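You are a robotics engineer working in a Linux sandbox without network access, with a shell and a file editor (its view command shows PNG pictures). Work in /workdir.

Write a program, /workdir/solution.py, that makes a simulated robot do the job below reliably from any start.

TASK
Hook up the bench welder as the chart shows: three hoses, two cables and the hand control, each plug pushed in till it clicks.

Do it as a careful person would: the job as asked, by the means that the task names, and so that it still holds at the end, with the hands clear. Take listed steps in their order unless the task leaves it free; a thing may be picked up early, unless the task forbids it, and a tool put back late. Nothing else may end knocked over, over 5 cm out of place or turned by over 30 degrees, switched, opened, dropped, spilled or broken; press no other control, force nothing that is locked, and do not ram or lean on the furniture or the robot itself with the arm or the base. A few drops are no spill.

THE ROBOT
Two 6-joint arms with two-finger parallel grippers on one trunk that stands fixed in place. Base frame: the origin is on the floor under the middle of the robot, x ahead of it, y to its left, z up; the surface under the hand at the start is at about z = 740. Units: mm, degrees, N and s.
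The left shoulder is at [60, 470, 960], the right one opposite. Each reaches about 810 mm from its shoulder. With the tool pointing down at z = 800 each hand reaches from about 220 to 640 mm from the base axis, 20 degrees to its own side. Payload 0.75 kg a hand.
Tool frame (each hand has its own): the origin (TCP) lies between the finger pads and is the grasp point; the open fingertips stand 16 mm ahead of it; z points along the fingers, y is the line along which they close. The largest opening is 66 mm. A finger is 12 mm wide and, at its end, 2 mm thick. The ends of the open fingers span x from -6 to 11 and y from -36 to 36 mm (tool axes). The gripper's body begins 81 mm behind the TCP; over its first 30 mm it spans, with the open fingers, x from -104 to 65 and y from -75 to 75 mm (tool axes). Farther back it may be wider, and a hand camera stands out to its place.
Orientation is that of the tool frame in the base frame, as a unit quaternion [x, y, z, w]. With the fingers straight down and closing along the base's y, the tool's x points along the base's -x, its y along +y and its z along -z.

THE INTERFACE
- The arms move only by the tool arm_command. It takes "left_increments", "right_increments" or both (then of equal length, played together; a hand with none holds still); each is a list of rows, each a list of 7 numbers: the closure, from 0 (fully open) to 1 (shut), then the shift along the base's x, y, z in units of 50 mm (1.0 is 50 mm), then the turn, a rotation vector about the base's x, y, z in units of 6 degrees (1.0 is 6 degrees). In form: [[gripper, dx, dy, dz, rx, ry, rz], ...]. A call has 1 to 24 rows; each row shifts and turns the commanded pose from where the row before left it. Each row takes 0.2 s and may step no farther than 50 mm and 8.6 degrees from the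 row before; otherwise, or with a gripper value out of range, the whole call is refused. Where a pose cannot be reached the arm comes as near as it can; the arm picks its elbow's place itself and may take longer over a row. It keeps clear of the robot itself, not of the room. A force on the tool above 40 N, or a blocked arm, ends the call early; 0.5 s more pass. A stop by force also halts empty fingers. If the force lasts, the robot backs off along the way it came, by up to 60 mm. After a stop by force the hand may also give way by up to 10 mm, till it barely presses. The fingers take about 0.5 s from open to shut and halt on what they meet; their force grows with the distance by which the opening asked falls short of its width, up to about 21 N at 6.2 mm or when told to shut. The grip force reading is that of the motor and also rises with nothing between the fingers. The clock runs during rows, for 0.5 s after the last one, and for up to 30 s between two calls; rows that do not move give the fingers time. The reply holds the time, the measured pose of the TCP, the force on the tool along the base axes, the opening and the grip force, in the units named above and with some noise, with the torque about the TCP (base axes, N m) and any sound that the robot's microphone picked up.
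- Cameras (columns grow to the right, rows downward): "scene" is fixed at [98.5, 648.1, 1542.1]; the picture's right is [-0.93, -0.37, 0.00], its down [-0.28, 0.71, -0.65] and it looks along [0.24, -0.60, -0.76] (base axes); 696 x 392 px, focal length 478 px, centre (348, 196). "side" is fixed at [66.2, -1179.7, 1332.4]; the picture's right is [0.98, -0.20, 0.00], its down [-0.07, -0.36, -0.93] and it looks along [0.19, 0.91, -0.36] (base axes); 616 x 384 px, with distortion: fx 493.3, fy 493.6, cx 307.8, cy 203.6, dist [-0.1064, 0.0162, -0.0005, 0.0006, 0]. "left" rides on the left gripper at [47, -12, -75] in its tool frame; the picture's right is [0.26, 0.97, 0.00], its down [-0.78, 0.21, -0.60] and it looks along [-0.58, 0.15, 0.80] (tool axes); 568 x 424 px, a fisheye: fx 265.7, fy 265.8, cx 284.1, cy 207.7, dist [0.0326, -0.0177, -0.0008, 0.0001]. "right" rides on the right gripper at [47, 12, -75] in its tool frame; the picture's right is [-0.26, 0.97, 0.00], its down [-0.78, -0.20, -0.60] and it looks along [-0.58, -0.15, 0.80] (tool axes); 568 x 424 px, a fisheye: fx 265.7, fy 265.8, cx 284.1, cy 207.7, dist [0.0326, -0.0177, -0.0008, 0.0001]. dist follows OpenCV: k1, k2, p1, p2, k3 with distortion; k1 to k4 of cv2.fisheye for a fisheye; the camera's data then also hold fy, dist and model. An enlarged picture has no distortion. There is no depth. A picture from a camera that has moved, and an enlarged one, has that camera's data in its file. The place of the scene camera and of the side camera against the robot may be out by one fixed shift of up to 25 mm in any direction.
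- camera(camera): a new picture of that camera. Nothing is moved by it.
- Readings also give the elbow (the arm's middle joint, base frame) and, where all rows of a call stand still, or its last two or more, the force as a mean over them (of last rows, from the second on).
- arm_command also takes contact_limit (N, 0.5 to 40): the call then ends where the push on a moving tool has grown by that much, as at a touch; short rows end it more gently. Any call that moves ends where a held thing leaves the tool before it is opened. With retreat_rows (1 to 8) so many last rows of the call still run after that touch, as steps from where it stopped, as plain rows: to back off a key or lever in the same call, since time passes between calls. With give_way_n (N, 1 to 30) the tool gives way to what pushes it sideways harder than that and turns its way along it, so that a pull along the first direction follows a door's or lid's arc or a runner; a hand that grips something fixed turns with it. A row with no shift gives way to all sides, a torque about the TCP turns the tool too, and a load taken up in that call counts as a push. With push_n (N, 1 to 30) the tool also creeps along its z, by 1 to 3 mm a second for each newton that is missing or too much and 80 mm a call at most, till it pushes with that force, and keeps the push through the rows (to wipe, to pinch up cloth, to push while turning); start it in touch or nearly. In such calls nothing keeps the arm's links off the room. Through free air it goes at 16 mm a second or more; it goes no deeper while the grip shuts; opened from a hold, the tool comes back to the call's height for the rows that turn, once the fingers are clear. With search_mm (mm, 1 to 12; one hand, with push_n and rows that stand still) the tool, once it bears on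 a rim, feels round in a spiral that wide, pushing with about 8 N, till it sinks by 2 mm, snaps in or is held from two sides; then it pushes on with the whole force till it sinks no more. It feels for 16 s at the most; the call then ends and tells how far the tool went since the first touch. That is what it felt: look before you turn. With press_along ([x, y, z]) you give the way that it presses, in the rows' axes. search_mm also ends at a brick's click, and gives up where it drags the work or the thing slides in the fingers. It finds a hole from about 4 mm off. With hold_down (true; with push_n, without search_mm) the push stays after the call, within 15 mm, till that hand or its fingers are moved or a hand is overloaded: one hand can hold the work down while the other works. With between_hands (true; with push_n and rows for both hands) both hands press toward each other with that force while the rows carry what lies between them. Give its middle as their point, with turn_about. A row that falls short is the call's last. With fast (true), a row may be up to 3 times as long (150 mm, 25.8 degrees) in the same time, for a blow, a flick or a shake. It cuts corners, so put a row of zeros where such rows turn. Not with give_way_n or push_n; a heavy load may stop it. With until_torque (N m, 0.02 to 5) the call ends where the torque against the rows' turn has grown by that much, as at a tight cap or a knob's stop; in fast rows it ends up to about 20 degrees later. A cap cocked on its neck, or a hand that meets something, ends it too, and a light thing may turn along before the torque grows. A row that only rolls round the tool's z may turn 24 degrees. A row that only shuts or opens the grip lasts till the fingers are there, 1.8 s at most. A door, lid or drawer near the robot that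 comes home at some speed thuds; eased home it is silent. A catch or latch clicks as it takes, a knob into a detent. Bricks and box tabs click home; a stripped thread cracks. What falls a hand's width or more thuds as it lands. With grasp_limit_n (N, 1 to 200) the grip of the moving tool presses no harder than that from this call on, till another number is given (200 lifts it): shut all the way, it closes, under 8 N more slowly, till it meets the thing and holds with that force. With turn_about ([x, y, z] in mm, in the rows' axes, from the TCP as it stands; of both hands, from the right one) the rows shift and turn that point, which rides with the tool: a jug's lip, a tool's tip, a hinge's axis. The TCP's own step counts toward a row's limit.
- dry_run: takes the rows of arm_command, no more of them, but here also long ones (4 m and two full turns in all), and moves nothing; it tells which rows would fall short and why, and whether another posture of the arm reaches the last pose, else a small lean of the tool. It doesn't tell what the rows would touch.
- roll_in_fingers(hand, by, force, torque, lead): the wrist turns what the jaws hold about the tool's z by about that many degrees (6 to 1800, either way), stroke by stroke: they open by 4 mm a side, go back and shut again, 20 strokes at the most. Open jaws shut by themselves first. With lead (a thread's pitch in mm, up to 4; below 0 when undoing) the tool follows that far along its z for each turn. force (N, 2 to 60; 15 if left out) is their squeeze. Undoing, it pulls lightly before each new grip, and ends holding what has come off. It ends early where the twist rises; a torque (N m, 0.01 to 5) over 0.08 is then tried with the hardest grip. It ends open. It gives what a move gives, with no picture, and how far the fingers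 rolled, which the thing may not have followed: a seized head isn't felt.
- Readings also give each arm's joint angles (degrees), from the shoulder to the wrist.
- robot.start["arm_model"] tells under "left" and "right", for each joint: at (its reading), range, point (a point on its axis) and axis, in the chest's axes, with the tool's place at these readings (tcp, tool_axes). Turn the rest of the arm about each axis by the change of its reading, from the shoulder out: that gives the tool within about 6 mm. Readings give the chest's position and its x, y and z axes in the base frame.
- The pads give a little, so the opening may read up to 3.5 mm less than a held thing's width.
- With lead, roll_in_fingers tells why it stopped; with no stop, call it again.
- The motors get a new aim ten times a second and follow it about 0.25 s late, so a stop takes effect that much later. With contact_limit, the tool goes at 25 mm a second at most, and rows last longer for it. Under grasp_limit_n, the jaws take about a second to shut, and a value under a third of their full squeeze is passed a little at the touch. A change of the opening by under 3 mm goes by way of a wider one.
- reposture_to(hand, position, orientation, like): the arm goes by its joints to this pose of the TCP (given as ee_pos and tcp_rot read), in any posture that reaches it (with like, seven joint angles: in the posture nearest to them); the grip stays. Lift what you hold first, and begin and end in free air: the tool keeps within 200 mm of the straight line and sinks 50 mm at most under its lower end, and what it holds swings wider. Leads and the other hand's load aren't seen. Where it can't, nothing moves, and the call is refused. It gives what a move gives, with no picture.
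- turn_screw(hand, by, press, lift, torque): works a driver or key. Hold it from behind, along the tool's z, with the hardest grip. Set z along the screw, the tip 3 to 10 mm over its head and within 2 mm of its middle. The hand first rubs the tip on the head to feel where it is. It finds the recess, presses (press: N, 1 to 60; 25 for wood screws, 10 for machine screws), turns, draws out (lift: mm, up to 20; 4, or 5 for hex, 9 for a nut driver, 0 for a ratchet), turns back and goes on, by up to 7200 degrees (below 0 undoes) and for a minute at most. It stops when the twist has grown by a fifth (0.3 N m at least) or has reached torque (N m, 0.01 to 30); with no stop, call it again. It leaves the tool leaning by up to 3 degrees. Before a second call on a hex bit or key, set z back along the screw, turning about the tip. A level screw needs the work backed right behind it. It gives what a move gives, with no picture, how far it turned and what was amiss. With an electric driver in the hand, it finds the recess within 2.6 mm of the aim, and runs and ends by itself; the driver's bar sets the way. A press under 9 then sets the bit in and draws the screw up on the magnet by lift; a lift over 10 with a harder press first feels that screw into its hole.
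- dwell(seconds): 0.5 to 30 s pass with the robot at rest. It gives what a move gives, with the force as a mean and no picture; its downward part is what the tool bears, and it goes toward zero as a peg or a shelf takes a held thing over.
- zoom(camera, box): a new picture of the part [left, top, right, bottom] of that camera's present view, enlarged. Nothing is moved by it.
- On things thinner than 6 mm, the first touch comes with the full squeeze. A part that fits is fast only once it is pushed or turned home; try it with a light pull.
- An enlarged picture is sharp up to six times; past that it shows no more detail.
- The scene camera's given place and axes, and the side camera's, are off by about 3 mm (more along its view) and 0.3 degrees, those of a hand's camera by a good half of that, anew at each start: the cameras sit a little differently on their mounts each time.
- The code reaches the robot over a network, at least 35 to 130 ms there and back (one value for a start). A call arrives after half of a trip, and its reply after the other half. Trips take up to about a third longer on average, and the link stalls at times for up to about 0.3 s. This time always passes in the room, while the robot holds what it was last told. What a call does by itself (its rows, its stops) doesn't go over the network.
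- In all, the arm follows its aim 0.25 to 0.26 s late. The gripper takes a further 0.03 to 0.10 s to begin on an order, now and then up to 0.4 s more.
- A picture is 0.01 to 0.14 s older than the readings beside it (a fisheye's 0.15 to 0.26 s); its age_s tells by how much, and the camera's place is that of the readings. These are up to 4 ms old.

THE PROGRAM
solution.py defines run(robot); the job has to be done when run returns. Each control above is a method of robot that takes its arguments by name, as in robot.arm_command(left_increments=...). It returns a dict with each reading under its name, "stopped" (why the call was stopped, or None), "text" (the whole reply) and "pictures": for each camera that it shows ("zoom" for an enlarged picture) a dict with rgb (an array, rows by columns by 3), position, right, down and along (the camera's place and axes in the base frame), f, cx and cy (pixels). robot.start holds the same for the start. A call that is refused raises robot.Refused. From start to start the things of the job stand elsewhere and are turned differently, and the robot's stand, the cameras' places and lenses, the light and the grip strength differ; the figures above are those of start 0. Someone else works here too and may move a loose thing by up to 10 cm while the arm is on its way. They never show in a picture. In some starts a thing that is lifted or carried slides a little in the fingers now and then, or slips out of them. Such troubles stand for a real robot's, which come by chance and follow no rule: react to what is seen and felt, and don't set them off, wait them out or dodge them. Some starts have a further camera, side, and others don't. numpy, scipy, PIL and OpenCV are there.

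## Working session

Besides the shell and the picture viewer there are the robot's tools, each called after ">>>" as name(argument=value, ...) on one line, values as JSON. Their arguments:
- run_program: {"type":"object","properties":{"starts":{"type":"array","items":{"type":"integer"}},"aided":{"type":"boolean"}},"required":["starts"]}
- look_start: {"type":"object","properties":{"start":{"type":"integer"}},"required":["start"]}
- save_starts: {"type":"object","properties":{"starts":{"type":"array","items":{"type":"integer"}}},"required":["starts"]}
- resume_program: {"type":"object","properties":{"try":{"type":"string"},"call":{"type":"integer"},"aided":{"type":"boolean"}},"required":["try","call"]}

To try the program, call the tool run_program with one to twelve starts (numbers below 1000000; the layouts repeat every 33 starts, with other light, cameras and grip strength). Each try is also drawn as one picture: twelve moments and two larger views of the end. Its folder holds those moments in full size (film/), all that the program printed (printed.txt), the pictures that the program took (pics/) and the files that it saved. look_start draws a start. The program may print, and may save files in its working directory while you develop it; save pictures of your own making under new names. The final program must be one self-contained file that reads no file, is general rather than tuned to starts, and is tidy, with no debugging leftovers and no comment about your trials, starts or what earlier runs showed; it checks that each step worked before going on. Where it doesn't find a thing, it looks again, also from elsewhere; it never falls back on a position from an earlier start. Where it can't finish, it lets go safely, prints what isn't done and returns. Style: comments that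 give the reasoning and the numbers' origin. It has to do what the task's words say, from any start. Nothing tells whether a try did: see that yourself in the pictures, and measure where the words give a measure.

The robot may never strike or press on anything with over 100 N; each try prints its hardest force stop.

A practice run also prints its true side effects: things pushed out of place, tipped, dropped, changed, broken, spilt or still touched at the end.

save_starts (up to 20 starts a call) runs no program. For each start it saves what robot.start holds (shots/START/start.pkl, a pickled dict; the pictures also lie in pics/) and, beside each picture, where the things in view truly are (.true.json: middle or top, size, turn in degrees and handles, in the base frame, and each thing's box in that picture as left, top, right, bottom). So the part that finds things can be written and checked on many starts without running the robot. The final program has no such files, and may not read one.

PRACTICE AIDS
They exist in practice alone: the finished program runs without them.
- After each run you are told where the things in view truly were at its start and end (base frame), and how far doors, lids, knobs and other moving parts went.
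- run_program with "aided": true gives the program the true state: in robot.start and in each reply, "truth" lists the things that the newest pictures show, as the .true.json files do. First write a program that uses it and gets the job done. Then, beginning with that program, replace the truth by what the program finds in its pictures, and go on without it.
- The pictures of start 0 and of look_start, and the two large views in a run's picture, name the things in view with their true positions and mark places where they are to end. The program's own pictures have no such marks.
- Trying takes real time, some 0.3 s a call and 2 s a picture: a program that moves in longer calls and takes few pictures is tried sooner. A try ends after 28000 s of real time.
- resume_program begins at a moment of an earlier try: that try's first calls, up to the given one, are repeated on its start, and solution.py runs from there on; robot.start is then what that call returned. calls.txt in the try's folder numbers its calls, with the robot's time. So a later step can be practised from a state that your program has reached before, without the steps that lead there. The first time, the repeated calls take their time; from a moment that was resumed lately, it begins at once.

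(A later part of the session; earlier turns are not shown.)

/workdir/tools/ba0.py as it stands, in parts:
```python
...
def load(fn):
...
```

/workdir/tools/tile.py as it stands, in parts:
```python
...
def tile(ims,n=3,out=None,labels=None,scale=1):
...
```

```bash
cd /workdir; cat src/b_arm.py src/c_view.py src/d_plug.py src/x_exp.py
```

```text
# ---------------------------------------------------------------------------
# One arm.  Its joints are soft and stick, so each trails its command by
#     lag = sag + (way it last turned) * play.
# Both terms are learnt from every move (a Kalman filter for each joint) and are
# added to the next command.  The readings are the motors': the true angles are
# the readings plus an offset that the cameras find (see Bench).
# ---------------------------------------------------------------------------
TCP = np.zeros(3)
FULL_OPENING = 66.0
AIM_SCATTER = np.array([0.14, 0.13, 0.12, 0.5, 0.2, 0.5])


class Arm:
    def __init__(self, robot, hand):
        self.robot, self.hand = robot, hand
        self.offset = np.zeros(6)
        self.closure = 0.0
        self.sounds = []
        self.free = True
        self.way = np.zeros(6)
        self.lag = np.array([[0.0, 0.3], [-0.7, 0.6], [-0.3, 0.5], [0.0, 0.5], [0.0, 0.35], [0.0, 0.5]])
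        self.lag_cov = np.tile(np.diag([0.4 ** 2, 0.15 ** 2]), (6, 1, 1))
        self.read(robot.start)
        self.aim = self.q.copy()
        self.commanded = forward(hand, self.q)

    def read(self, reply):
        """Takes the readings; the TCP's place is finer than the rounded angles, so it refines them."""
        hand = self.hand
        angles = np.delete(np.array(reply[hand + '_joint angles'], float), 2)
        self.q = bring_point(hand, angles, TCP, np.array(reply[hand + '_ee_pos'], float))
        self.opening = reply[hand + '_opening']
        self.force = np.array(reply.get(hand + '_mean force', reply[hand + '_contact_force']))
        self.stopped = reply['stopped']
        if reply.get('heard'):
            self.sounds.append(str(reply['heard']))

    def pose(self):
        """The TCP's true place and axes, as well as they are known."""
        return forward(self.hand, self.q + self.offset)

    def where(self, point=TCP):
        p, r = self.pose()
        return p + r @ point

    def play_rows(self, aims, still=1, **options):
        """Commands a series of joint angles, one row each; False if a force stopped the arm."""
        aims = list(aims) + [aims[-1]] * still
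        while aims:
            rows = []
            for self.aim in aims[:24]:
                (p0, r0), self.commanded = self.commanded, forward(self.hand, self.aim)
                p, r = self.commanded
                rows.append([self.closure, *map(float, (p - p0) / 50), *map(float, turn_between(r0, r) / 6)])
            aims = aims[24:]
            reply = self.robot.arm_command(**{self.hand + '_increments': rows}, **options)
            self.read(reply)
            if self.stopped or 'commanded pose' in reply['text']:
                self.aim = self.q.copy()
                self.commanded = forward(self.hand, self.q)
                self.way[:] = 0
                return False
        return True

    def follow(self, path, speed=40.0, still=1):
        """Goes through a list of joint readings, the TCP on straight lines between them."""
        start, aims, last, last_aim = self.q.copy(), [], self.q, self.aim
        for goal in path:
            change = goal - last
            # A joint with next to nothing to do is parked inside its play, where it sticks.
            self.way = np.where(np.abs(change) > 0.4 * AIM_SCATTER, np.sign(change), 0.0)
            aim = goal + self.lag[:, 0] + self.way * self.lag[:, 1]
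            aims += self.line(last_aim, aim, speed)
            last, last_aim = goal, aim
        done = self.play_rows(aims, still)
        if done and self.free:
            self.learn(np.abs(self.q - start).max())
        return done

    def line(self, q0, q1, speed):
        """Rows from q0 to q1: the wrist's joints turn evenly, which is safe near its singularity."""
        (p0, r0), (p1, r1) = forward(self.hand, q0), forward(self.hand, q1)
        count = int(max(np.linalg.norm(p1 - p0) / speed, np.linalg.norm(turn_between(r0, r1)) / 6,
                        np.abs(q1 - q0).max() / 10)) + 1
        while True:
            aims = [bring_point(self.hand, q0 + t * (q1 - q0), TCP, p0 + t * (p1 - p0))
                    for t in np.arange(1, count) / count] + [q1]
            axes = [r0] + [forward(self.hand, q)[1] for q in aims]
            if max(np.linalg.norm(turn_between(a, b)) for a, b in zip(axes, axes[1:])) < 8 or count > 99:
                return aims
            count += 1 + count // 4

    def learn(self, travel):
        self.lag_cov[:, 0, 0] += (0.01 * travel) ** 2 + 0.01 ** 2      # the sag changes with the posture
        self.lag_cov[:, 1, 1] += (0.002 * travel) ** 2
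        for i in np.flatnonzero(self.way):
            h = np.array([1.0, self.way[i]])
            gain = self.lag_cov[i] @ h / (h @ self.lag_cov[i] @ h + AIM_SCATTER[i] ** 2)
            self.lag[i] += gain * (self.aim[i] - self.q[i] - h @ self.lag[i])
            self.lag_cov[i] -= np.outer(gain, h @ self.lag_cov[i])
        self.lag[:, 1] = np.clip(self.lag[:, 1], 0.1, 1.2)

    def joints_for(self, goal, axes, point=TCP):
        """The readings at which a point of the tool truly lies at goal."""
        return inverse(self.hand, goal - axes @ point, axes) - self.offset

    def nudge(self, goal, axes, point=TCP, speed=10.0):
        return self.follow([self.joints_for(goal, axes, point)], speed)

    def grip(self, opening, rows=3):
        self.closure = float(np.clip(1 - opening / FULL_OPENING, 0, 1))
        return self.play_rows([self.aim], rows - 1)

    def reposture(self, q):
        """To the readings q by the robot's own joint move, which also makes the commanded pose known."""
        p, r = forward(self.hand, q)
        like = [float(a) for a in np.insert(q, 2, 0.0)]
        self.read(self.robot.reposture_to(hand=self.hand, position=p.tolist(), like=like,
                                          orientation=Rotation.from_matrix(r).as_quat().tolist()))
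        self.aim = self.q.copy() if self.stopped else q.copy()
        self.commanded = forward(self.hand, self.aim)
        self.way[:] = 0


# ---------------------------------------------------------------------------
# Pictures.  Only enlarged ones are used: they are free of distortion.
# ---------------------------------------------------------------------------
class View:
    """A picture and the place and axes (right, down, along) of the camera that took it."""

    def __init__(self, picture, place, axes):
        self.rgb = np.asarray(picture['rgb'], np.float32)
        self.f = picture['f']
        self.centre = np.array([picture['cx'], picture['cy']]) - 0.5      # as array indices
        self.place, self.axes = place, axes
        self._slopes = {}

    def project(self, points):
        c = (points - self.place) @ self.axes
        return self.centre + self.f * c[..., :2] / np.maximum(c[..., 2:], 1e-3)

    def rays(self, pixels):
        """Directions in the camera's own axes."""
        return np.concatenate([(pixels - self.centre) / self.f, np.ones(pixels.shape[:-1] + (1,))], -1)

    def shows(self, pixels, margin=2):
        size = np.array(self.rgb.shape[1::-1])
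        return ((pixels >= margin) & (pixels <= size - 1 - margin)).all(-1)

    def slopes(self, blur):
        """The gradients of the colours' logarithms, so that edges count alike in shade and light."""
        if blur not in self._slopes:
            smooth = np.log(cv2.GaussianBlur(self.rgb, (0, 0), blur) + 14.0)
            self._slopes[blur] = [cv2.Scharr(smooth, -1, *d) * (2.5 * blur / 32) for d in ((1, 0), (0, 1))]
        return self._slopes[blur]

    def contrast(self, pixels, normals, blur):
        """The strength of an edge across each normal, less what runs the other way."""
        gx, gy = (sample(g, pixels) for g in self.slopes(blur))
        across = np.linalg.norm(gx * normals[..., :1] + gy * normals[..., 1:], axis=-1)
        along = np.linalg.norm(gy * normals[..., :1] - gx * normals[..., 1:], axis=-1)
        return np.maximum(across - along, 0)


def sample(image, pixels):
    """Interpolated values at any array of pixel places."""
    flat = np.clip(pixels.reshape(-1, 2), -9, 9999).astype(np.float32)
    padded = np.concatenate([flat, np.zeros((-len(flat) % 512, 2), np.float32)]).reshape(-1, 512, 2)
    values = cv2.remap(image, padded, None, cv2.INTER_LINEAR, borderMode=cv2.BORDER_REPLICATE)
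    return values.reshape((-1,) + image.shape[2:])[:len(flat)].reshape(pixels.shape[:-1] + image.shape[2:])


def seek_edges(view, pixels, normals, reach, blur):
    """For each pixel, the distance along its normal to the likeliest edge, and that edge's strength."""
    steps = np.linspace(-reach, reach, 25)
    strength = view.contrast(pixels[:, None] + steps[:, None] * normals[:, None], normals[:, None], blur)
    peak = np.zeros_like(strength, bool)
    peak[:, 1:-1] = (strength[:, 1:-1] >= strength[:, :-2]) & (strength[:, 1:-1] > strength[:, 2:])
    best = np.argmax(peak * np.sqrt(strength) * np.exp(-(steps / reach) ** 2), 1).clip(1, len(steps) - 2)
    rows = np.arange(len(pixels))
    before, at, after = (strength[rows, best + k] for k in (-1, 0, 1))
    shift = np.clip(0.5 * (after - before) / np.maximum(2 * at - before - after, 1e-6), -1, 1)
    return steps[best] + shift * (steps[1] - steps[0]), at * peak[rows, best] * view.shows(pixels)


# ---------------------------------------------------------------------------
# A plug is a solid of revolution.  Its pose is the middle of its body's front
# face and the axis towards the pin's tip.
# ---------------------------------------------------------------------------
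class Shape:
    def __init__(self, pin, pin_radius, body, radius, sleeve, sleeve_radii, lead_radius, bevel=1.2, nose=1.5):
        self.pin, self.pin_radius, self.body, self.radius = pin, pin_radius, body, radius
        end = -body - sleeve
        self.length = pin - end
        self.profile = np.array([
            (pin, pin_radius - nose), (pin - nose, pin_radius), (0, pin_radius), (0, radius),
            (bevel - body, radius), (-body, radius - bevel), (-body, sleeve_radii[0]),
            (end, sleeve_radii[1]), (end, lead_radius), (end - 60, lead_radius + 2)])

    def outline(self, eye):
        """Points of the edges that show from eye (in the plug's axes, x to the tip), their tangents,
        and the number of the profile's corner that each belongs to (plus a half along the flanks)."""
        points, tangents, parts = [], [], []
        for k, (s, r) in enumerate(self.profile[:-2]):
            a = np.linspace(0, 2 * np.pi, int(6 * r) + 8, endpoint=False)
            points.append(np.c_[np.full_like(a, s), r * np.cos(a), r * np.sin(a)])
            tangents.append(np.c_[0 * a, -np.sin(a), np.cos(a)])
            parts.append(np.full_like(a, k))
        for k in (1, 3, 6):
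            (s0, r0), (s1, r1) = self.profile[k:k + 2]
            slope = (r1 - r0) / (s1 - s0)
            grazing = (r0 + slope * (eye[0] - s0)) / np.hypot(eye[1], eye[2])
            t = np.linspace(0.1, 0.9, int((s0 - s1) / 1.5))[:, None]
            for side in (-1, 1) if abs(grazing) < 1 else ():
                a = np.arctan2(eye[2], eye[1]) + side * np.arccos(grazing)
                p0, p1 = (np.array([s, r * np.cos(a), r * np.sin(a)]) for s, r in self.profile[k:k + 2])
                points.append(p0 + t * (p1 - p0))
                tangents.append(np.tile(unit(p1 - p0), (len(t), 1)))
                parts.append(np.full(len(t), k + 0.5))
        points, tangents, parts = map(np.concatenate, (points, tangents, parts))
        ray = points[:, None] + np.linspace(0.6, 70, 90)[:, None] * unit(eye - points)[:, None]
        solid = np.interp(-ray[..., 0], -self.profile[:, 0] + 1e-6 * np.arange(10), self.profile[:, 1], 0, 0)
        seen = (np.hypot(ray[..., 1], ray[..., 2]) > solid - 0.03).all(1)
        return points[seen], tangents[seen], parts[seen]


def plug_axes(axis):
    side = unit(np.cross(UP, axis))
    return np.c_[axis, side, np.cross(axis, side)]


def moved(front, axis, change, pivot):
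    """The pose after a change (along, sideways, up in mm; yaw, pitch in degrees) about a point of the axis."""
    axes = plug_axes(axis)
    change = np.asarray(change, float)
    new_axis = unit(axis + np.tan(np.radians(change[..., 3:5])) @ axes[:, 1:].T)
    return front + pivot * axis + change[..., :3] @ axes.T - pivot * new_axis, new_axis


def drawn(view, points, front, axis):
    """The pixels of points given in the plug's axes, for one pose or an array of them."""
    side = unit(np.cross(UP, axis))
    axes = np.stack([axis, side, np.cross(axis, side)], -2)
    return view.project(front[..., None, :] + points @ axes)


def normals_of(view, points, tangents, front, axis):
    pixels = drawn(view, points, front, axis)
    along = unit(drawn(view, points + 0.1 * tangents, front, axis) - pixels)
    return pixels, along[:, ::-1] * [1, -1]

import pickle
np.set_printoptions(precision=2,suppress=True,linewidth=200)
OFF={'left':np.array([1.22,-.36,-.81,-1.18,-.36,5.14]),'right':np.array([-.59,-2.09,.53,2.06,1.21,-5.4])}
LOG=[]
def shot(a,box,tag):
    r=a.robot.zoom(camera=a.hand,box=box); LOG.append(dict(tag=tag,hand=a.hand,q=a.q.copy(),opening=a.opening,pic=r['pictures']['zoom'],truth=r.get('truth'))); return r
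```

```bash
cd /workdir; cat tools/lib.py tools/prof.py tools/rings0.py tools/showlog.py; cat tools/ba1.py
```

```text
import sys,glob,pickle,re
_src=''.join(open(f).read() for f in sorted(glob.glob('/workdir/src/[a-w]_*.py')))
exec(compile(_src,'/tmp/_all.py','exec')); open('/tmp/_all.py','w').write(_src)
np.set_printoptions(precision=2,suppress=True,linewidth=220)
from tile import tile
def u8(v): return np.ascontiguousarray(v.rgb[...,::-1].clip(0,255).astype(np.uint8))
def dots(im,px,col=(0,255,255),r=1):
    for p in px.reshape(-1,2):
        if np.abs(p).max()<5000: cv2.circle(im,(int(p[0]*8),int(p[1]*8)),int(8*r),col,-1,cv2.LINE_AA,3)
    return im
from lib import *
from scipy.optimize import least_squares
OFF={'left':np.array([1.22,-.36,-.81,-1.18,-.36,5.14]),'right':np.array([-.59,-2.09,.53,2.06,1.21,-5.4])}
L=pickle.load(open('../runs/017_start0/log.pkl','rb'))+pickle.load(open('../runs/016_start0/log.pkl','rb'))
def mk(l):
    p,R=forward(l['hand'],l['q']); pic=l['pic']; Rc=np.c_[pic['right'],pic['down'],pic['along']]
    mp,mR=R.T@(pic['position']-p),R.T@Rc
    p,R=forward(l['hand'],l['q']+OFF[l['hand']]); v=View(pic,p+R@mp,R@mR); v.m=np.r_[mp,mR[:,2],mR[:,0]]; return v
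for h in HANDS:
    M=np.array([mk(l).m for l in L if l['hand']==h]); print(np.round(M.mean(0),4).tolist(),M.std(0).round(4).tolist())
G={'red':((356,385,748),14,[16,3.5,32,7.87,9,4.8,4,3,1.2,1.5]),'blue':((395,331,748),12,[16,3.5,32,7.87,9,4.8,4,3,1.2,1.5]),'green':((392,41,747),-1,[15,3,31,7.37,9,4.5,3.8,3,1.2,1.5]),
 'black':((336,83,751),10,[18,4.5,42,10.82,9,6.6,4.3,3.5,1.2,1.5]),'yellow':((360,-278,751),15,[18,4.5,42,10.82,9,6.6,4.3,3.5,1.2,1.5]),'grey':((371,-193,749),14,[12,5.5,32,8.85,9,5.2,3.5,2.5,1.2,1.5])}
def S(x): return Shape(x[0],x[1],x[2],x[3],x[4],x[5:7],x[7],x[8],x[9])
ims=[];labs=[]
rng=np.random.default_rng(0)
for n,(c,yaw,x0) in G.items():
    V=[mk(l) for l in L if l['tag'] in [n+' '+k for k in('top0','top1','pre45','pre20')]]
    x0=np.array(x0,float); sh=S(x0); P=[]
    for v in V:
        ax=heading(yaw); fr=np.array(c)+[0,-5.5,3]+ax*(sh.length/2-sh.pin)
        for blur,sd in ((6,[5,5,4,3,1]),(5,[3,3,3,2,1]),(3,[1,1,2,1,1]),(2,[.5,.5,1,.5,.5])):
            pts,tan,parts=sh.outline(plug_axes(ax).T@(v.place-fr)); px,nm=normals_of(v,pts,tan,fr,ax)
            ch=rng.normal(size=(3000,5))*sd; ch[0]=0; F,A=moved(fr,ax,ch,-15)
            sc=np.minimum(v.contrast(drawn(v,pts,F,A),nm,blur),0.35).mean(1); fr,ax=F[sc.argmax()],A[sc.argmax()]
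        P.append((fr,ax))
    x=x0.copy()
    for reach in (8,6,4,3,2.5,2,2):
        sh=S(x); D=[]
        for v,(fr,ax) in zip(V,P):
            pts,tan,parts=sh.outline(plug_axes(ax).T@(v.place-fr)); px,nm=normals_of(v,pts,tan,fr,ax)
            d,st=seek_edges(v,px,nm,reach,1.2)
            k=parts.astype(int); r=np.hypot(pts[:,1],pts[:,2]); pr=sh.profile
            t=np.where(parts%1>0,(pts[:,0]-pr[k,0])/(pr[k+1,0]-pr[k,0]+1e-9),0)
            D.append((k,t,pts[:,1:]/r[:,None],px+d[:,None]*nm,nm,np.minimum(st/0.15,1),parts))
        def pp(x,k,t,u):
            pr=S(x).profile; sr=pr[k]+t[:,None]*(pr[k+1]-pr[k]); return np.c_[sr[:,0],u*sr[:,1:]]
        def f(z):
            out=[(z[:10]-x0)/np.array([3,1,3,.001,3,1,1,.01,.7,.7])*.3]
            for v,(fr,ax),(k,t,u,tg,nm,w,parts),ch in zip(V,P,D,z[10:].reshape(-1,5)):
                out.append(((drawn(v,pp(z[:10],k,t,u),*moved(fr,ax,ch,-15))-tg)*nm).sum(1)*w)
            return np.concatenate(out)
        r=least_squares(f,np.r_[x,np.zeros(5*len(V))],loss='cauchy',f_scale=reach/3,max_nfev=15); x=r.x[:10]
        P=[moved(fr,ax,ch,-15) for (fr,ax),ch in zip(P,r.x[10:].reshape(-1,5))]
    print(n,x,'len',S(x).length.round(2),'rms',np.median(np.abs(r.fun)).round(2))
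    for v,(fr,ax),d in zip(V,P,D):
        print('    ',fr-ax*(S(x).length/2-x[0])-c,round(yaw_of(ax)-yaw,2),np.degrees(ax[2]).round(2))
        px=drawn(v,pp(x,*d[:3]),fr,ax); m=px.mean(0).astype(int).clip(200,368); ims.append(dots(u8(v),px)[m[1]-200:m[1]+200,m[0]-150:m[0]+150]); labs.append(n)
tile(ims,8,'/workdir/v/a.png',labs,1)
import numpy as np, cv2, pickle, sys
from scipy import ndimage as ndi
def samp(img,xy):
    xy=xy.astype(np.float32)
    return np.stack([ndi.map_coordinates(img[...,c],[xy[...,1],xy[...,0]],order=1,mode='constant',cval=np.nan) for c in range(img.shape[2])],-1)
def ell_res(e,P):
    (cx,cy),(a,b),t=e; t=np.radians(t); d=P-[cx,cy]
    u=d@[np.cos(t),np.sin(t)]/(a/2); v=d@[-np.sin(t),np.cos(t)]/(b/2)
    return (np.hypot(u,v)-1)*np.sqrt(a*b)/2
def find_rings(rgb):
    img=cv2.GaussianBlur(rgb.astype(np.float32),(0,0),0.7)
    V=img.max(2)
    bg=cv2.morphologyEx(V,cv2.MORPH_CLOSE,np.ones((71,71),np.uint8))
    m=(V<0.42*bg).astype(np.uint8)
    out=[]
    for c in cv2.findContours(m,cv2.RETR_LIST,cv2.CHAIN_APPROX_NONE)[0]:
        if len(c)<10 or len(c)>260: continue
        e=cv2.fitEllipse(c); (cx,cy),(a,b),t=e
        if min(a,b)<3 or max(a,b)>2.2*min(a,b) or abs(ell_res(e,c[:,0])).max()>0.9+0.04*a: continue
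        if not(0<=cx<m.shape[1] and 0<=cy<m.shape[0]) or not m[int(cy),int(cx)]: continue
        t=np.radians(t); A=np.array([[np.cos(t),-np.sin(t)],[np.sin(t),np.cos(t)]])@np.diag([a/2+.5,b/2+.5])
        th=np.arange(72)*np.pi/36; D=np.c_[np.cos(th),np.sin(th)]@A.T
        r0=np.sqrt(a*b)/2+.5
        k=np.arange(1.7,7.5,0.3/r0)
        S=samp(img,np.array([cx,cy])+D[:,None]*k[None,:,None])
        col=np.nanmedian(S[:,(k<2.1)].reshape(-1,3),0)
        if not np.isfinite(col).all() or col.max()<2*V[int(cy),int(cx)]: continue
        dev=np.nan_to_num(np.abs(S-col).max(2),nan=999)>0.2*col.max()
        g=np.gradient(np.nan_to_num(S.min(2)),axis=1)
        P=[]
        for i in range(72):
            j=np.argmax(dev[i])
            if j<2: continue
            w=int((0.09*k[j]*r0+2.5)/0.3)
            if j+w+2>=len(k) or not np.isfinite(S[i,j+w+1,0]): continue
            jj=j+np.argmax(g[i,j:j+w])
            if S[i,j+w].min()<0.9*col.max(): continue
            sl=slice(max(jj-4,0),jj+5); ww=np.clip(g[i,sl]-0.5*g[i,jj],0,None)
            if ww.sum()<=0: continue
            P.append([cx,cy]+D[i]*(ww@k[sl])/ww.sum())
        P=np.array(P,np.float32)
        if len(P)<36: continue
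        ok=np.ones(len(P),bool)
        for tol in (6,3,1.5,0.8,0.6):
            if ok.sum()<30: break
            E=cv2.fitEllipse(P[ok]); ok=np.abs(ell_res(E,P))<tol
        if ok.sum()<36 or np.hypot(E[0][0]-cx,E[0][1]-cy)>0.12*min(E[1]): continue
        out.append(dict(E=E,P=P[ok],hole=e,col=col,ratio=np.sqrt((a+1)*(b+1)/E[1][0]/E[1][1]),rms=ell_res(E,P[ok]).std()))
    return out
def colname(c):
    r,g,b=c
    if min(c)>0.65*max(c): return 'grey'
    return ['red','green','blue'][int(np.argmax(c))]
if __name__=='__main__':
    from tile import tile
    L=pickle.load(open(sys.argv[1],'rb')); ims=[]
    for t,r in L:
        if 'zoom' in r['pictures']:
            p=r['pictures']['zoom']; R=find_rings(p['rgb']); im=p['rgb'][...,::-1].copy()
            for x in R:
                cv2.ellipse(im,x['E'],(0,255,255),2)
            print([(colname(x['col']),len(x['P']),round(x['ratio'],3),round(x['rms'],2)) for x in R])
            ims.append(im)
    tile(ims,7,'/workdir/v/a.png',None,0.5)
import pickle,sys
sys.path.insert(0,'/workdir/tools')
from tile import tile
L=pickle.load(open(sys.argv[1],'rb')); L=[l for l in L if len(sys.argv)<5 or any(k in l['tag'] for k in sys.argv[4].split(','))]
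tile([l['pic']['rgb'][...,::-1].copy() for l in L],int(sys.argv[2]),'/workdir/v/a.png',[l['tag'] for l in L],float(sys.argv[3]))
import numpy as np, pickle, sys, warnings
from rings0 import colname
from kin2 import *
from scipy.optimize import least_squares
from scipy.sparse import lil_matrix
np.set_printoptions(precision=2,suppress=True,linewidth=220)
COL=['red','blue','blue','red','grey','green','green','grey','grey','grey','grey']
UN=[0,0,1,1,1,1,2,2,2,2,3]
Y={0:[402,345,208,148,90,30,-86,-142,-198,-256,-390],5:[368,310,188,128,70,15,-93,-146,-203,-266,-388],14:[354,295,160,95,35,-35,-162,-222,-277,-333,-465]}
def lm(f,x,n=15):
    for it in range(n):
        r=f(x); Jm=np.array([(f(x+np.eye(len(x))[i]*1e-4)-r)/1e-4 for i in range(len(x))]).T
        d=np.linalg.lstsq(Jm,-r,rcond=None)[0]; x=x+d
        if abs(d).max()<1e-3: break
    return x,f(x),Jm
def run(s):
    V=pickle.load(open(f'/tmp/V{s}.pkl','rb'))
    for v in V:
        v['q']=ik(v['h'],v['p'],v['R'],-1)
        v['rings']=[x for x in v['rings'] if len(x['P'])>50 and x['ratio']>.17]
        for x in v['rings']:
            x['id']=min((i for i in range(11) if COL[i]==colname(x['col'])),key=lambda i:abs(Y[s][i]-x['pos'][1]))
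            x['ray']=x['ray'][::3]
        v['mp']=v['R'].T@(v['pc']-v['p']); v['mR']=v['R'].T@v['Rc']
    V=[v for v in V if v['rings']]
    MP={h:np.mean([v['mp'] for v in V if v['h']==h],0) for h in('left','right')}
    MR={h:Rot.from_matrix([v['mR'] for v in V if v['h']==h]).mean().as_matrix() for h in('left','right')}
    for v in V:
        R=v['Rc']@MR[v['h']].T; v['q']=ik(v['h'],v['pc']-R@MP[v['h']],R,-1)
    U0=np.array([np.r_[np.mean([x['pos'] for v in V for x in v['rings'] if UN[x['id']]==u],0),0] for u in range(4)])
    K=np.array([.5,-.5,1.5,.5,-.5,-1.5,1.5,.5,-.5,-1.5,0])
    def unpack(x):
        return x[:16].reshape(4,4),x[16:19],x[19:23],x[23:35].reshape(2,6),x[35:47].reshape(2,6),x[47:53],x[53:].reshape(-1,6)
    def grav(h,q):
        p,R,A,P=fk(h,q); ms=[((P[1]+P[2])/2,0.8,2),((P[2]+P[4])/2,0.8,4),(P[4]+80*R[:,2],0.8,6)]
        return np.array([sum(A[j]@np.cross(c-P[j],[0,0,-9.81*m])/1000 for c,m,n in ms if j<n) for j in range(6)])
    for v in V: v['g']=grav(v['h'],v['q'])
    cache={};stage=[0]
    def f(x):
        U,sp,rad,off,mnt,sag,dq=unpack(x); out=[]
        for k,(v,d) in enumerate(zip(V,dq)):
            a=v['h']=='right'
            key=(k,x[:53].tobytes(),d.tobytes())
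            if key not in cache:
              o=[]
              p,R,_,_=fk(v['h'],v['q']+off[int(a)]+d+sag*v['g'])
              pc=p+R@(MP[v['h']]+mnt[int(a),:3]); Rc=R@Rot.from_rotvec(mnt[int(a),3:],degrees=True).as_matrix()@MR[v['h']]
              for g in v['rings']:
                i=g['id'];u=UN[i]; Ru=Rz(U[u,3]); c=U[u,:3]+Ru[:,1]*K[i]*(sp[u] if u<3 else 0)
                D=g['ray']@Rc.T; t=((c-pc)@Ru[:,0])/(D@Ru[:,0]); Xp=pc+D*t[:,None]
                t0=np.linalg.norm(g['pos']-v['pc'])
                if stage[0]==0: o.append((pc+Rc@v['Rc'].T@(g['pos']-v['pc'])-c)/1.); o.append([rad[u]-16])
                else: o.append((np.linalg.norm(Xp-c,axis=1)-rad[u])/t0*v['pic']['f']/0.15)
              if len(cache)>20000: cache.clear()
              cache[key]=np.concatenate(o)
            out.append(cache[key])
        return np.concatenate(out+[off.ravel()/3,(mnt/[2,2,2,.3,.3,.3]).ravel(),sag/2,dq.ravel()/0.3])
    x=np.r_[U0.ravel(),55,55,55,16,16,16,16,np.zeros(30+6*len(V))]
    x,r,Jm=lm(f,x,4); stage[0]=1; cache.clear(); x,r,Jm=lm(f,x,8); sd=np.sqrt(np.diag(np.linalg.inv(Jm.T@Jm)))
    print(s,'rms',r.std())
    for n,a,b in zip('U sp rad off mnt sag'.split(),unpack(x),unpack(sd)): print(n,a.ravel(),'\n   +-',b.ravel())
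    print('dq sd',unpack(x)[-1].std(0))
    for v,d,e in list(zip(V,unpack(x)[-1],unpack(sd)[-1]))[::int(sys.argv[1])]: 
        U,sp,rad,off,mnt,sag,dq=unpack(x)
        p,R,_,_=fk(v['h'],v['q']+off[int(v['h']=='right')]+d+sag*v['g']); p0,R0,_,_=fk(v['h'],v['q'])
        print(v['h'],len(v['rings']),d,'dp',p-p0,'dR',Rot.from_matrix(R@R0.T).as_rotvec(degrees=True))
for s in map(int,sys.argv[2:]): run(s)
```

View /workdir/start0/pics/000_scene.png

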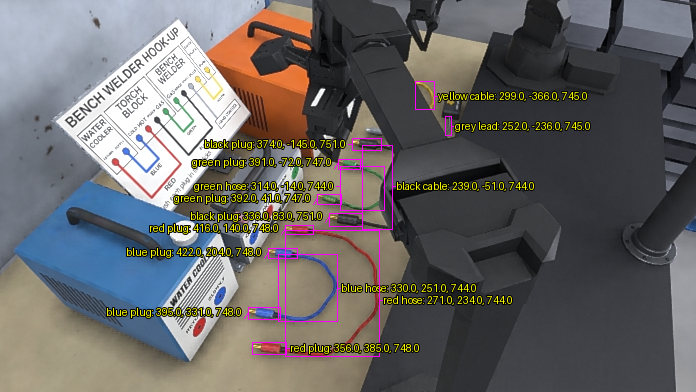

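```bash
cd /workdir; python3 tools/showlog.py runs/016_start0/log.pkl 6 0.55; cat runs/009_start0/solution.py 2>/dev/null | tail -60; ls runs/009_start0 runs/016_start0; cat tools/tile.py
```

```text
    if d>L1+L2: return np.full(6,np.nan)
    q3=np.degrees(np.arccos((d*d-L1*L1-L2*L2)/(2*L1*L2)))+b
    q2=np.degrees(np.arctan2(r,w[2]))-np.degrees(np.arccos((d*d+L1*L1-L2*L2)/(2*L1*d)))-b
    M=(Rz(a)@Ry(q2+q3)).T@R
    q5=br*np.degrees(np.arccos(M[2,2])); q4=np.degrees(np.arctan2(br*M[1,2],br*M[0,2])); q6=np.degrees(np.arctan2(br*M[2,1],-br*M[2,0]))
    return np.array([s*a,q2,q3,s*q4,q5,s*q6])
def fk(h,q):
    s=-1 if h=='left' else 1
    R=Rz(s*q[0]);p=np.array([60,-s*470,960.]);A=[np.array([0,0,s*1.])];P=[p.copy()]
    A.append(R[:,1]);P.append(p.copy());R=R@Ry(q[1]);p=p+R@[59.5,0,300]
    A.append(R[:,1]);P.append(p.copy());R=R@Ry(q[2]);p=p+R@[0,0,300]
    A.append(s*R[:,2]);P.append(p.copy());R=R@Rz(s*q[3])
    A.append(R[:,1]);P.append(p.copy());R=R@Ry(q[4])
    A.append(s*R[:,2]);P.append(p.copy());R=R@Rz(s*q[5])
    return p+199.7*R[:,2],R,np.array(A),np.array(P)
def q7(q): return [float(q[0]),float(q[1]),0.,float(q[2]),float(q[3]),float(q[4]),float(q[5])]
def repo(x,h,p,R):
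    r=x.robot.reposture_to(hand=h,position=[float(v) for v in p],orientation=[float(v) for v in Rot.from_matrix(R).as_quat()],like=q7(ik(h,p,R,-1)))
    print(r['text']); x.last=r; x.log.append(('repo',r)); x.cmd[h]=(np.array(p,float),R)
OFF={'left':np.array([1.22,-.36,-.81,-1.18,-.36,5.14]),'right':np.array([-.59,-2.09,.53,2.06,1.21,-5.4])}
def rd(h,p,R):
    a,b,_,_=fk(h,ik(h,p,R,-1)-OFF[h]); return a,b
def tru(x,h):
    p,R=x.pose(h); a,b,_,_=fk(h,ik(h,p,R,-1)+OFF[h]); return a,b
def servo(x,h,p,R,n=3,**kw):
    p,R=rd(h,p,R)
    x.go(h,p,R,**kw)
    for i in range(n):
        a,b=x.pose(h); e=p-a
        if np.linalg.norm(e)<0.8: break
        x.go(h,x.cmd[h][0]+e,R@b.T@x.cmd[h][1],tag='fix')
def things(r,name):
    return [t for t in r['truth'] if t['name']==name] if isinstance(r['truth'],list) else [t for t in r['truth']['things'] if t['name']==name]
def pl(x,name='blue plug'):
    print('   ',[(t['centre'],t['yaw'],t['tilt'],t['foot_top_z']) for t in things(x.log[-1][1],name)], tru(x,'left')[0])
def run(robot):
    x=X(robot); h='left'
    repo(x,'left',[300,340,900],R_of(0,40))
    yaw=12; d=Rz(yaw)[:,0]
    c=np.array([395,331-5,748.]); R=R_of(yaw,40)
    tcp=c-7*d+[0,0,15]
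    x.g[h]=0.4
    servo(x,h,tcp+[0,0,25],R,n=1)
    x.by(h,[0,0,-35],contact_limit=6,step=10)
    x.by(h,[0,0,1])
    x.zoom(h,[204,60,364,220]); pl(x)
    r=x.by(h,[0,0,0],g=1,still=4)
    x.zoom(h,[204,60,364,220]); pl(x)
    x.by(h,[-10,0,50])
    x.zoom(h,[204,60,364,220]); pl(x)
    R=R_of(-2.3,40)
    servo(x,h,[464.4-28-7-25,344.3+2.4,798+15],R)
    x.zoom(h,[204,60,364,220]); pl(x)
    x.zoom('side',[270,140,330,200])
    r=x.by(h,[40,-1.6,0],contact_limit=6,step=10); print(r['stopped'])
    x.zoom(h,[204,60,364,220]); pl(x)
    r=x.rows(h,[[1,0,0,0,0,0,0]]*4,push_n=20,press_along=[1,-0.04,0],search_mm=6); print(r['text'][-700:])
    x.zoom(h,[204,60,364,220]); pl(x)
    x.zoom('side',[270,140,330,200]); x.cam('scene')
    x.save()
runs/009_start0:
calls.txt
film
film.png
log.pkl
pics
printed.txt
solution.py

runs/016_start0:
calls.txt
film
film.png
log.pkl
pics
printed.txt
solution.py
import sys, cv2, numpy as np, os
def tile(ims,n=3,out=None,labels=None,scale=1):
    if scale!=1: ims=[cv2.resize(i,None,fx=scale,fy=scale,interpolation=cv2.INTER_AREA if scale<1 else cv2.INTER_CUBIC) for i in ims]
    H=max(i.shape[0] for i in ims);W=max(i.shape[1] for i in ims)
    n=min(n,len(ims))
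    o=np.zeros((H*((len(ims)+n-1)//n),W*n,3),np.uint8)
    for k,i in enumerate(ims):
        i=i.copy()
        if labels: cv2.putText(i,str(labels[k]),(5,18),0,0.6,(0,255,255),2)
        o[(k//n)*H:(k//n)*H+i.shape[0],(k%n)*W:(k%n)*W+i.shape[1]]=i
    if out: cv2.imwrite(out,o)
    return o
if __name__=='__main__':
    fs=sys.argv[3:]
    tile([cv2.imread(f) for f in fs],int(sys.argv[2]),sys.argv[1],[os.path.basename(f)[:-4] for f in fs])
```

View /workdir/v/a.png

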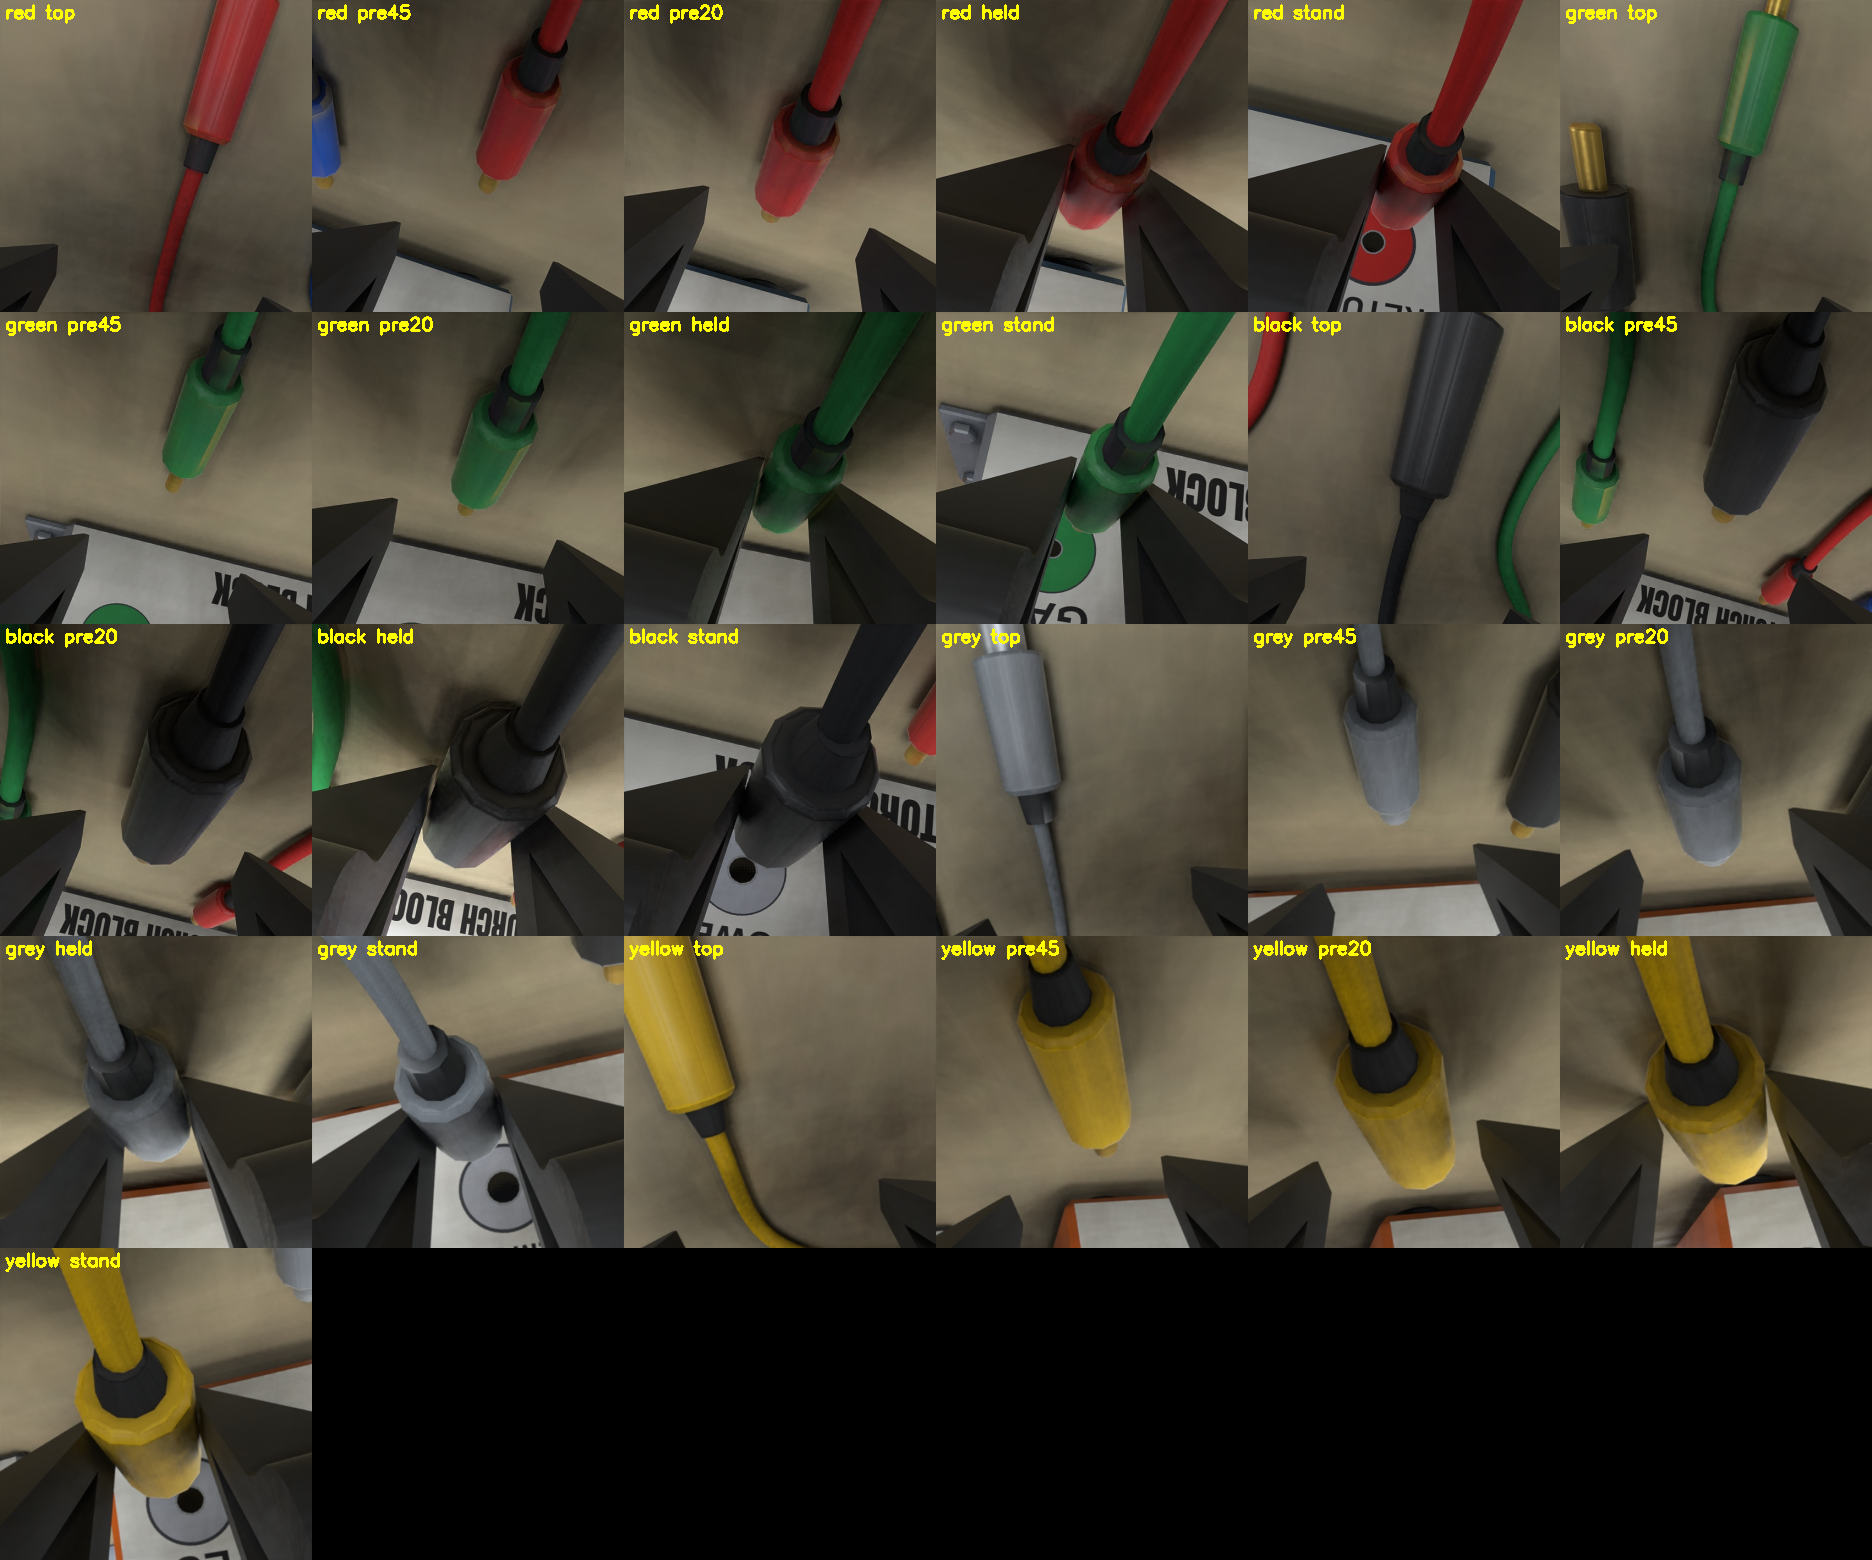

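```bash
cd /workdir; ls shots/3 shots/3/pics; python3 - <<E
import sys,pickle
sys.path.insert(0,'tools')
from tile import tile
ims=[]
for s in range(33):
    st=pickle.load(open(f'shots/{s}/start.pkl','rb'))
    ims.append(st['pictures']['left']['rgb'][:300,60:520,::-1].copy())
tile(ims,6,'v/a.png',list(range(33)),0.68)
E
sed -n '/def run/,$p' runs/006_start0/solution.py
```

```text
shots/3:
pics
start.pkl

shots/3/pics:
000_left.json
000_left.png
000_left.true.json
000_right.json
000_right.png
000_right.true.json
000_scene.json
000_scene.png
000_scene.true.json
000_side.json
000_side.png
000_side.true.json
def run(robot):
    x=X(robot); rng=np.random.default_rng(1)
    repo(x,'left',[300,380,960],R_of(0,40))
    repo(x,'right',[300,-380,960],R_of(0,40))
    for h,s in (('left',1),('right',-1)):
        ys=np.linspace(470,30,14) if s==1 else np.linspace(-420,30,14)
        for k,y in enumerate(ys):
            p=[rng.uniform(300,370),y,rng.uniform(810,870)]; R=R_of(rng.uniform(-20,15)*s,rng.uniform(33,48),rng.uniform(-10,10))
            x.go(h,p,R); x.zoom(h,[164,30,404,230])
        x.go(h,[300,s*380,960],R_of(0,40))
    x.save()
```

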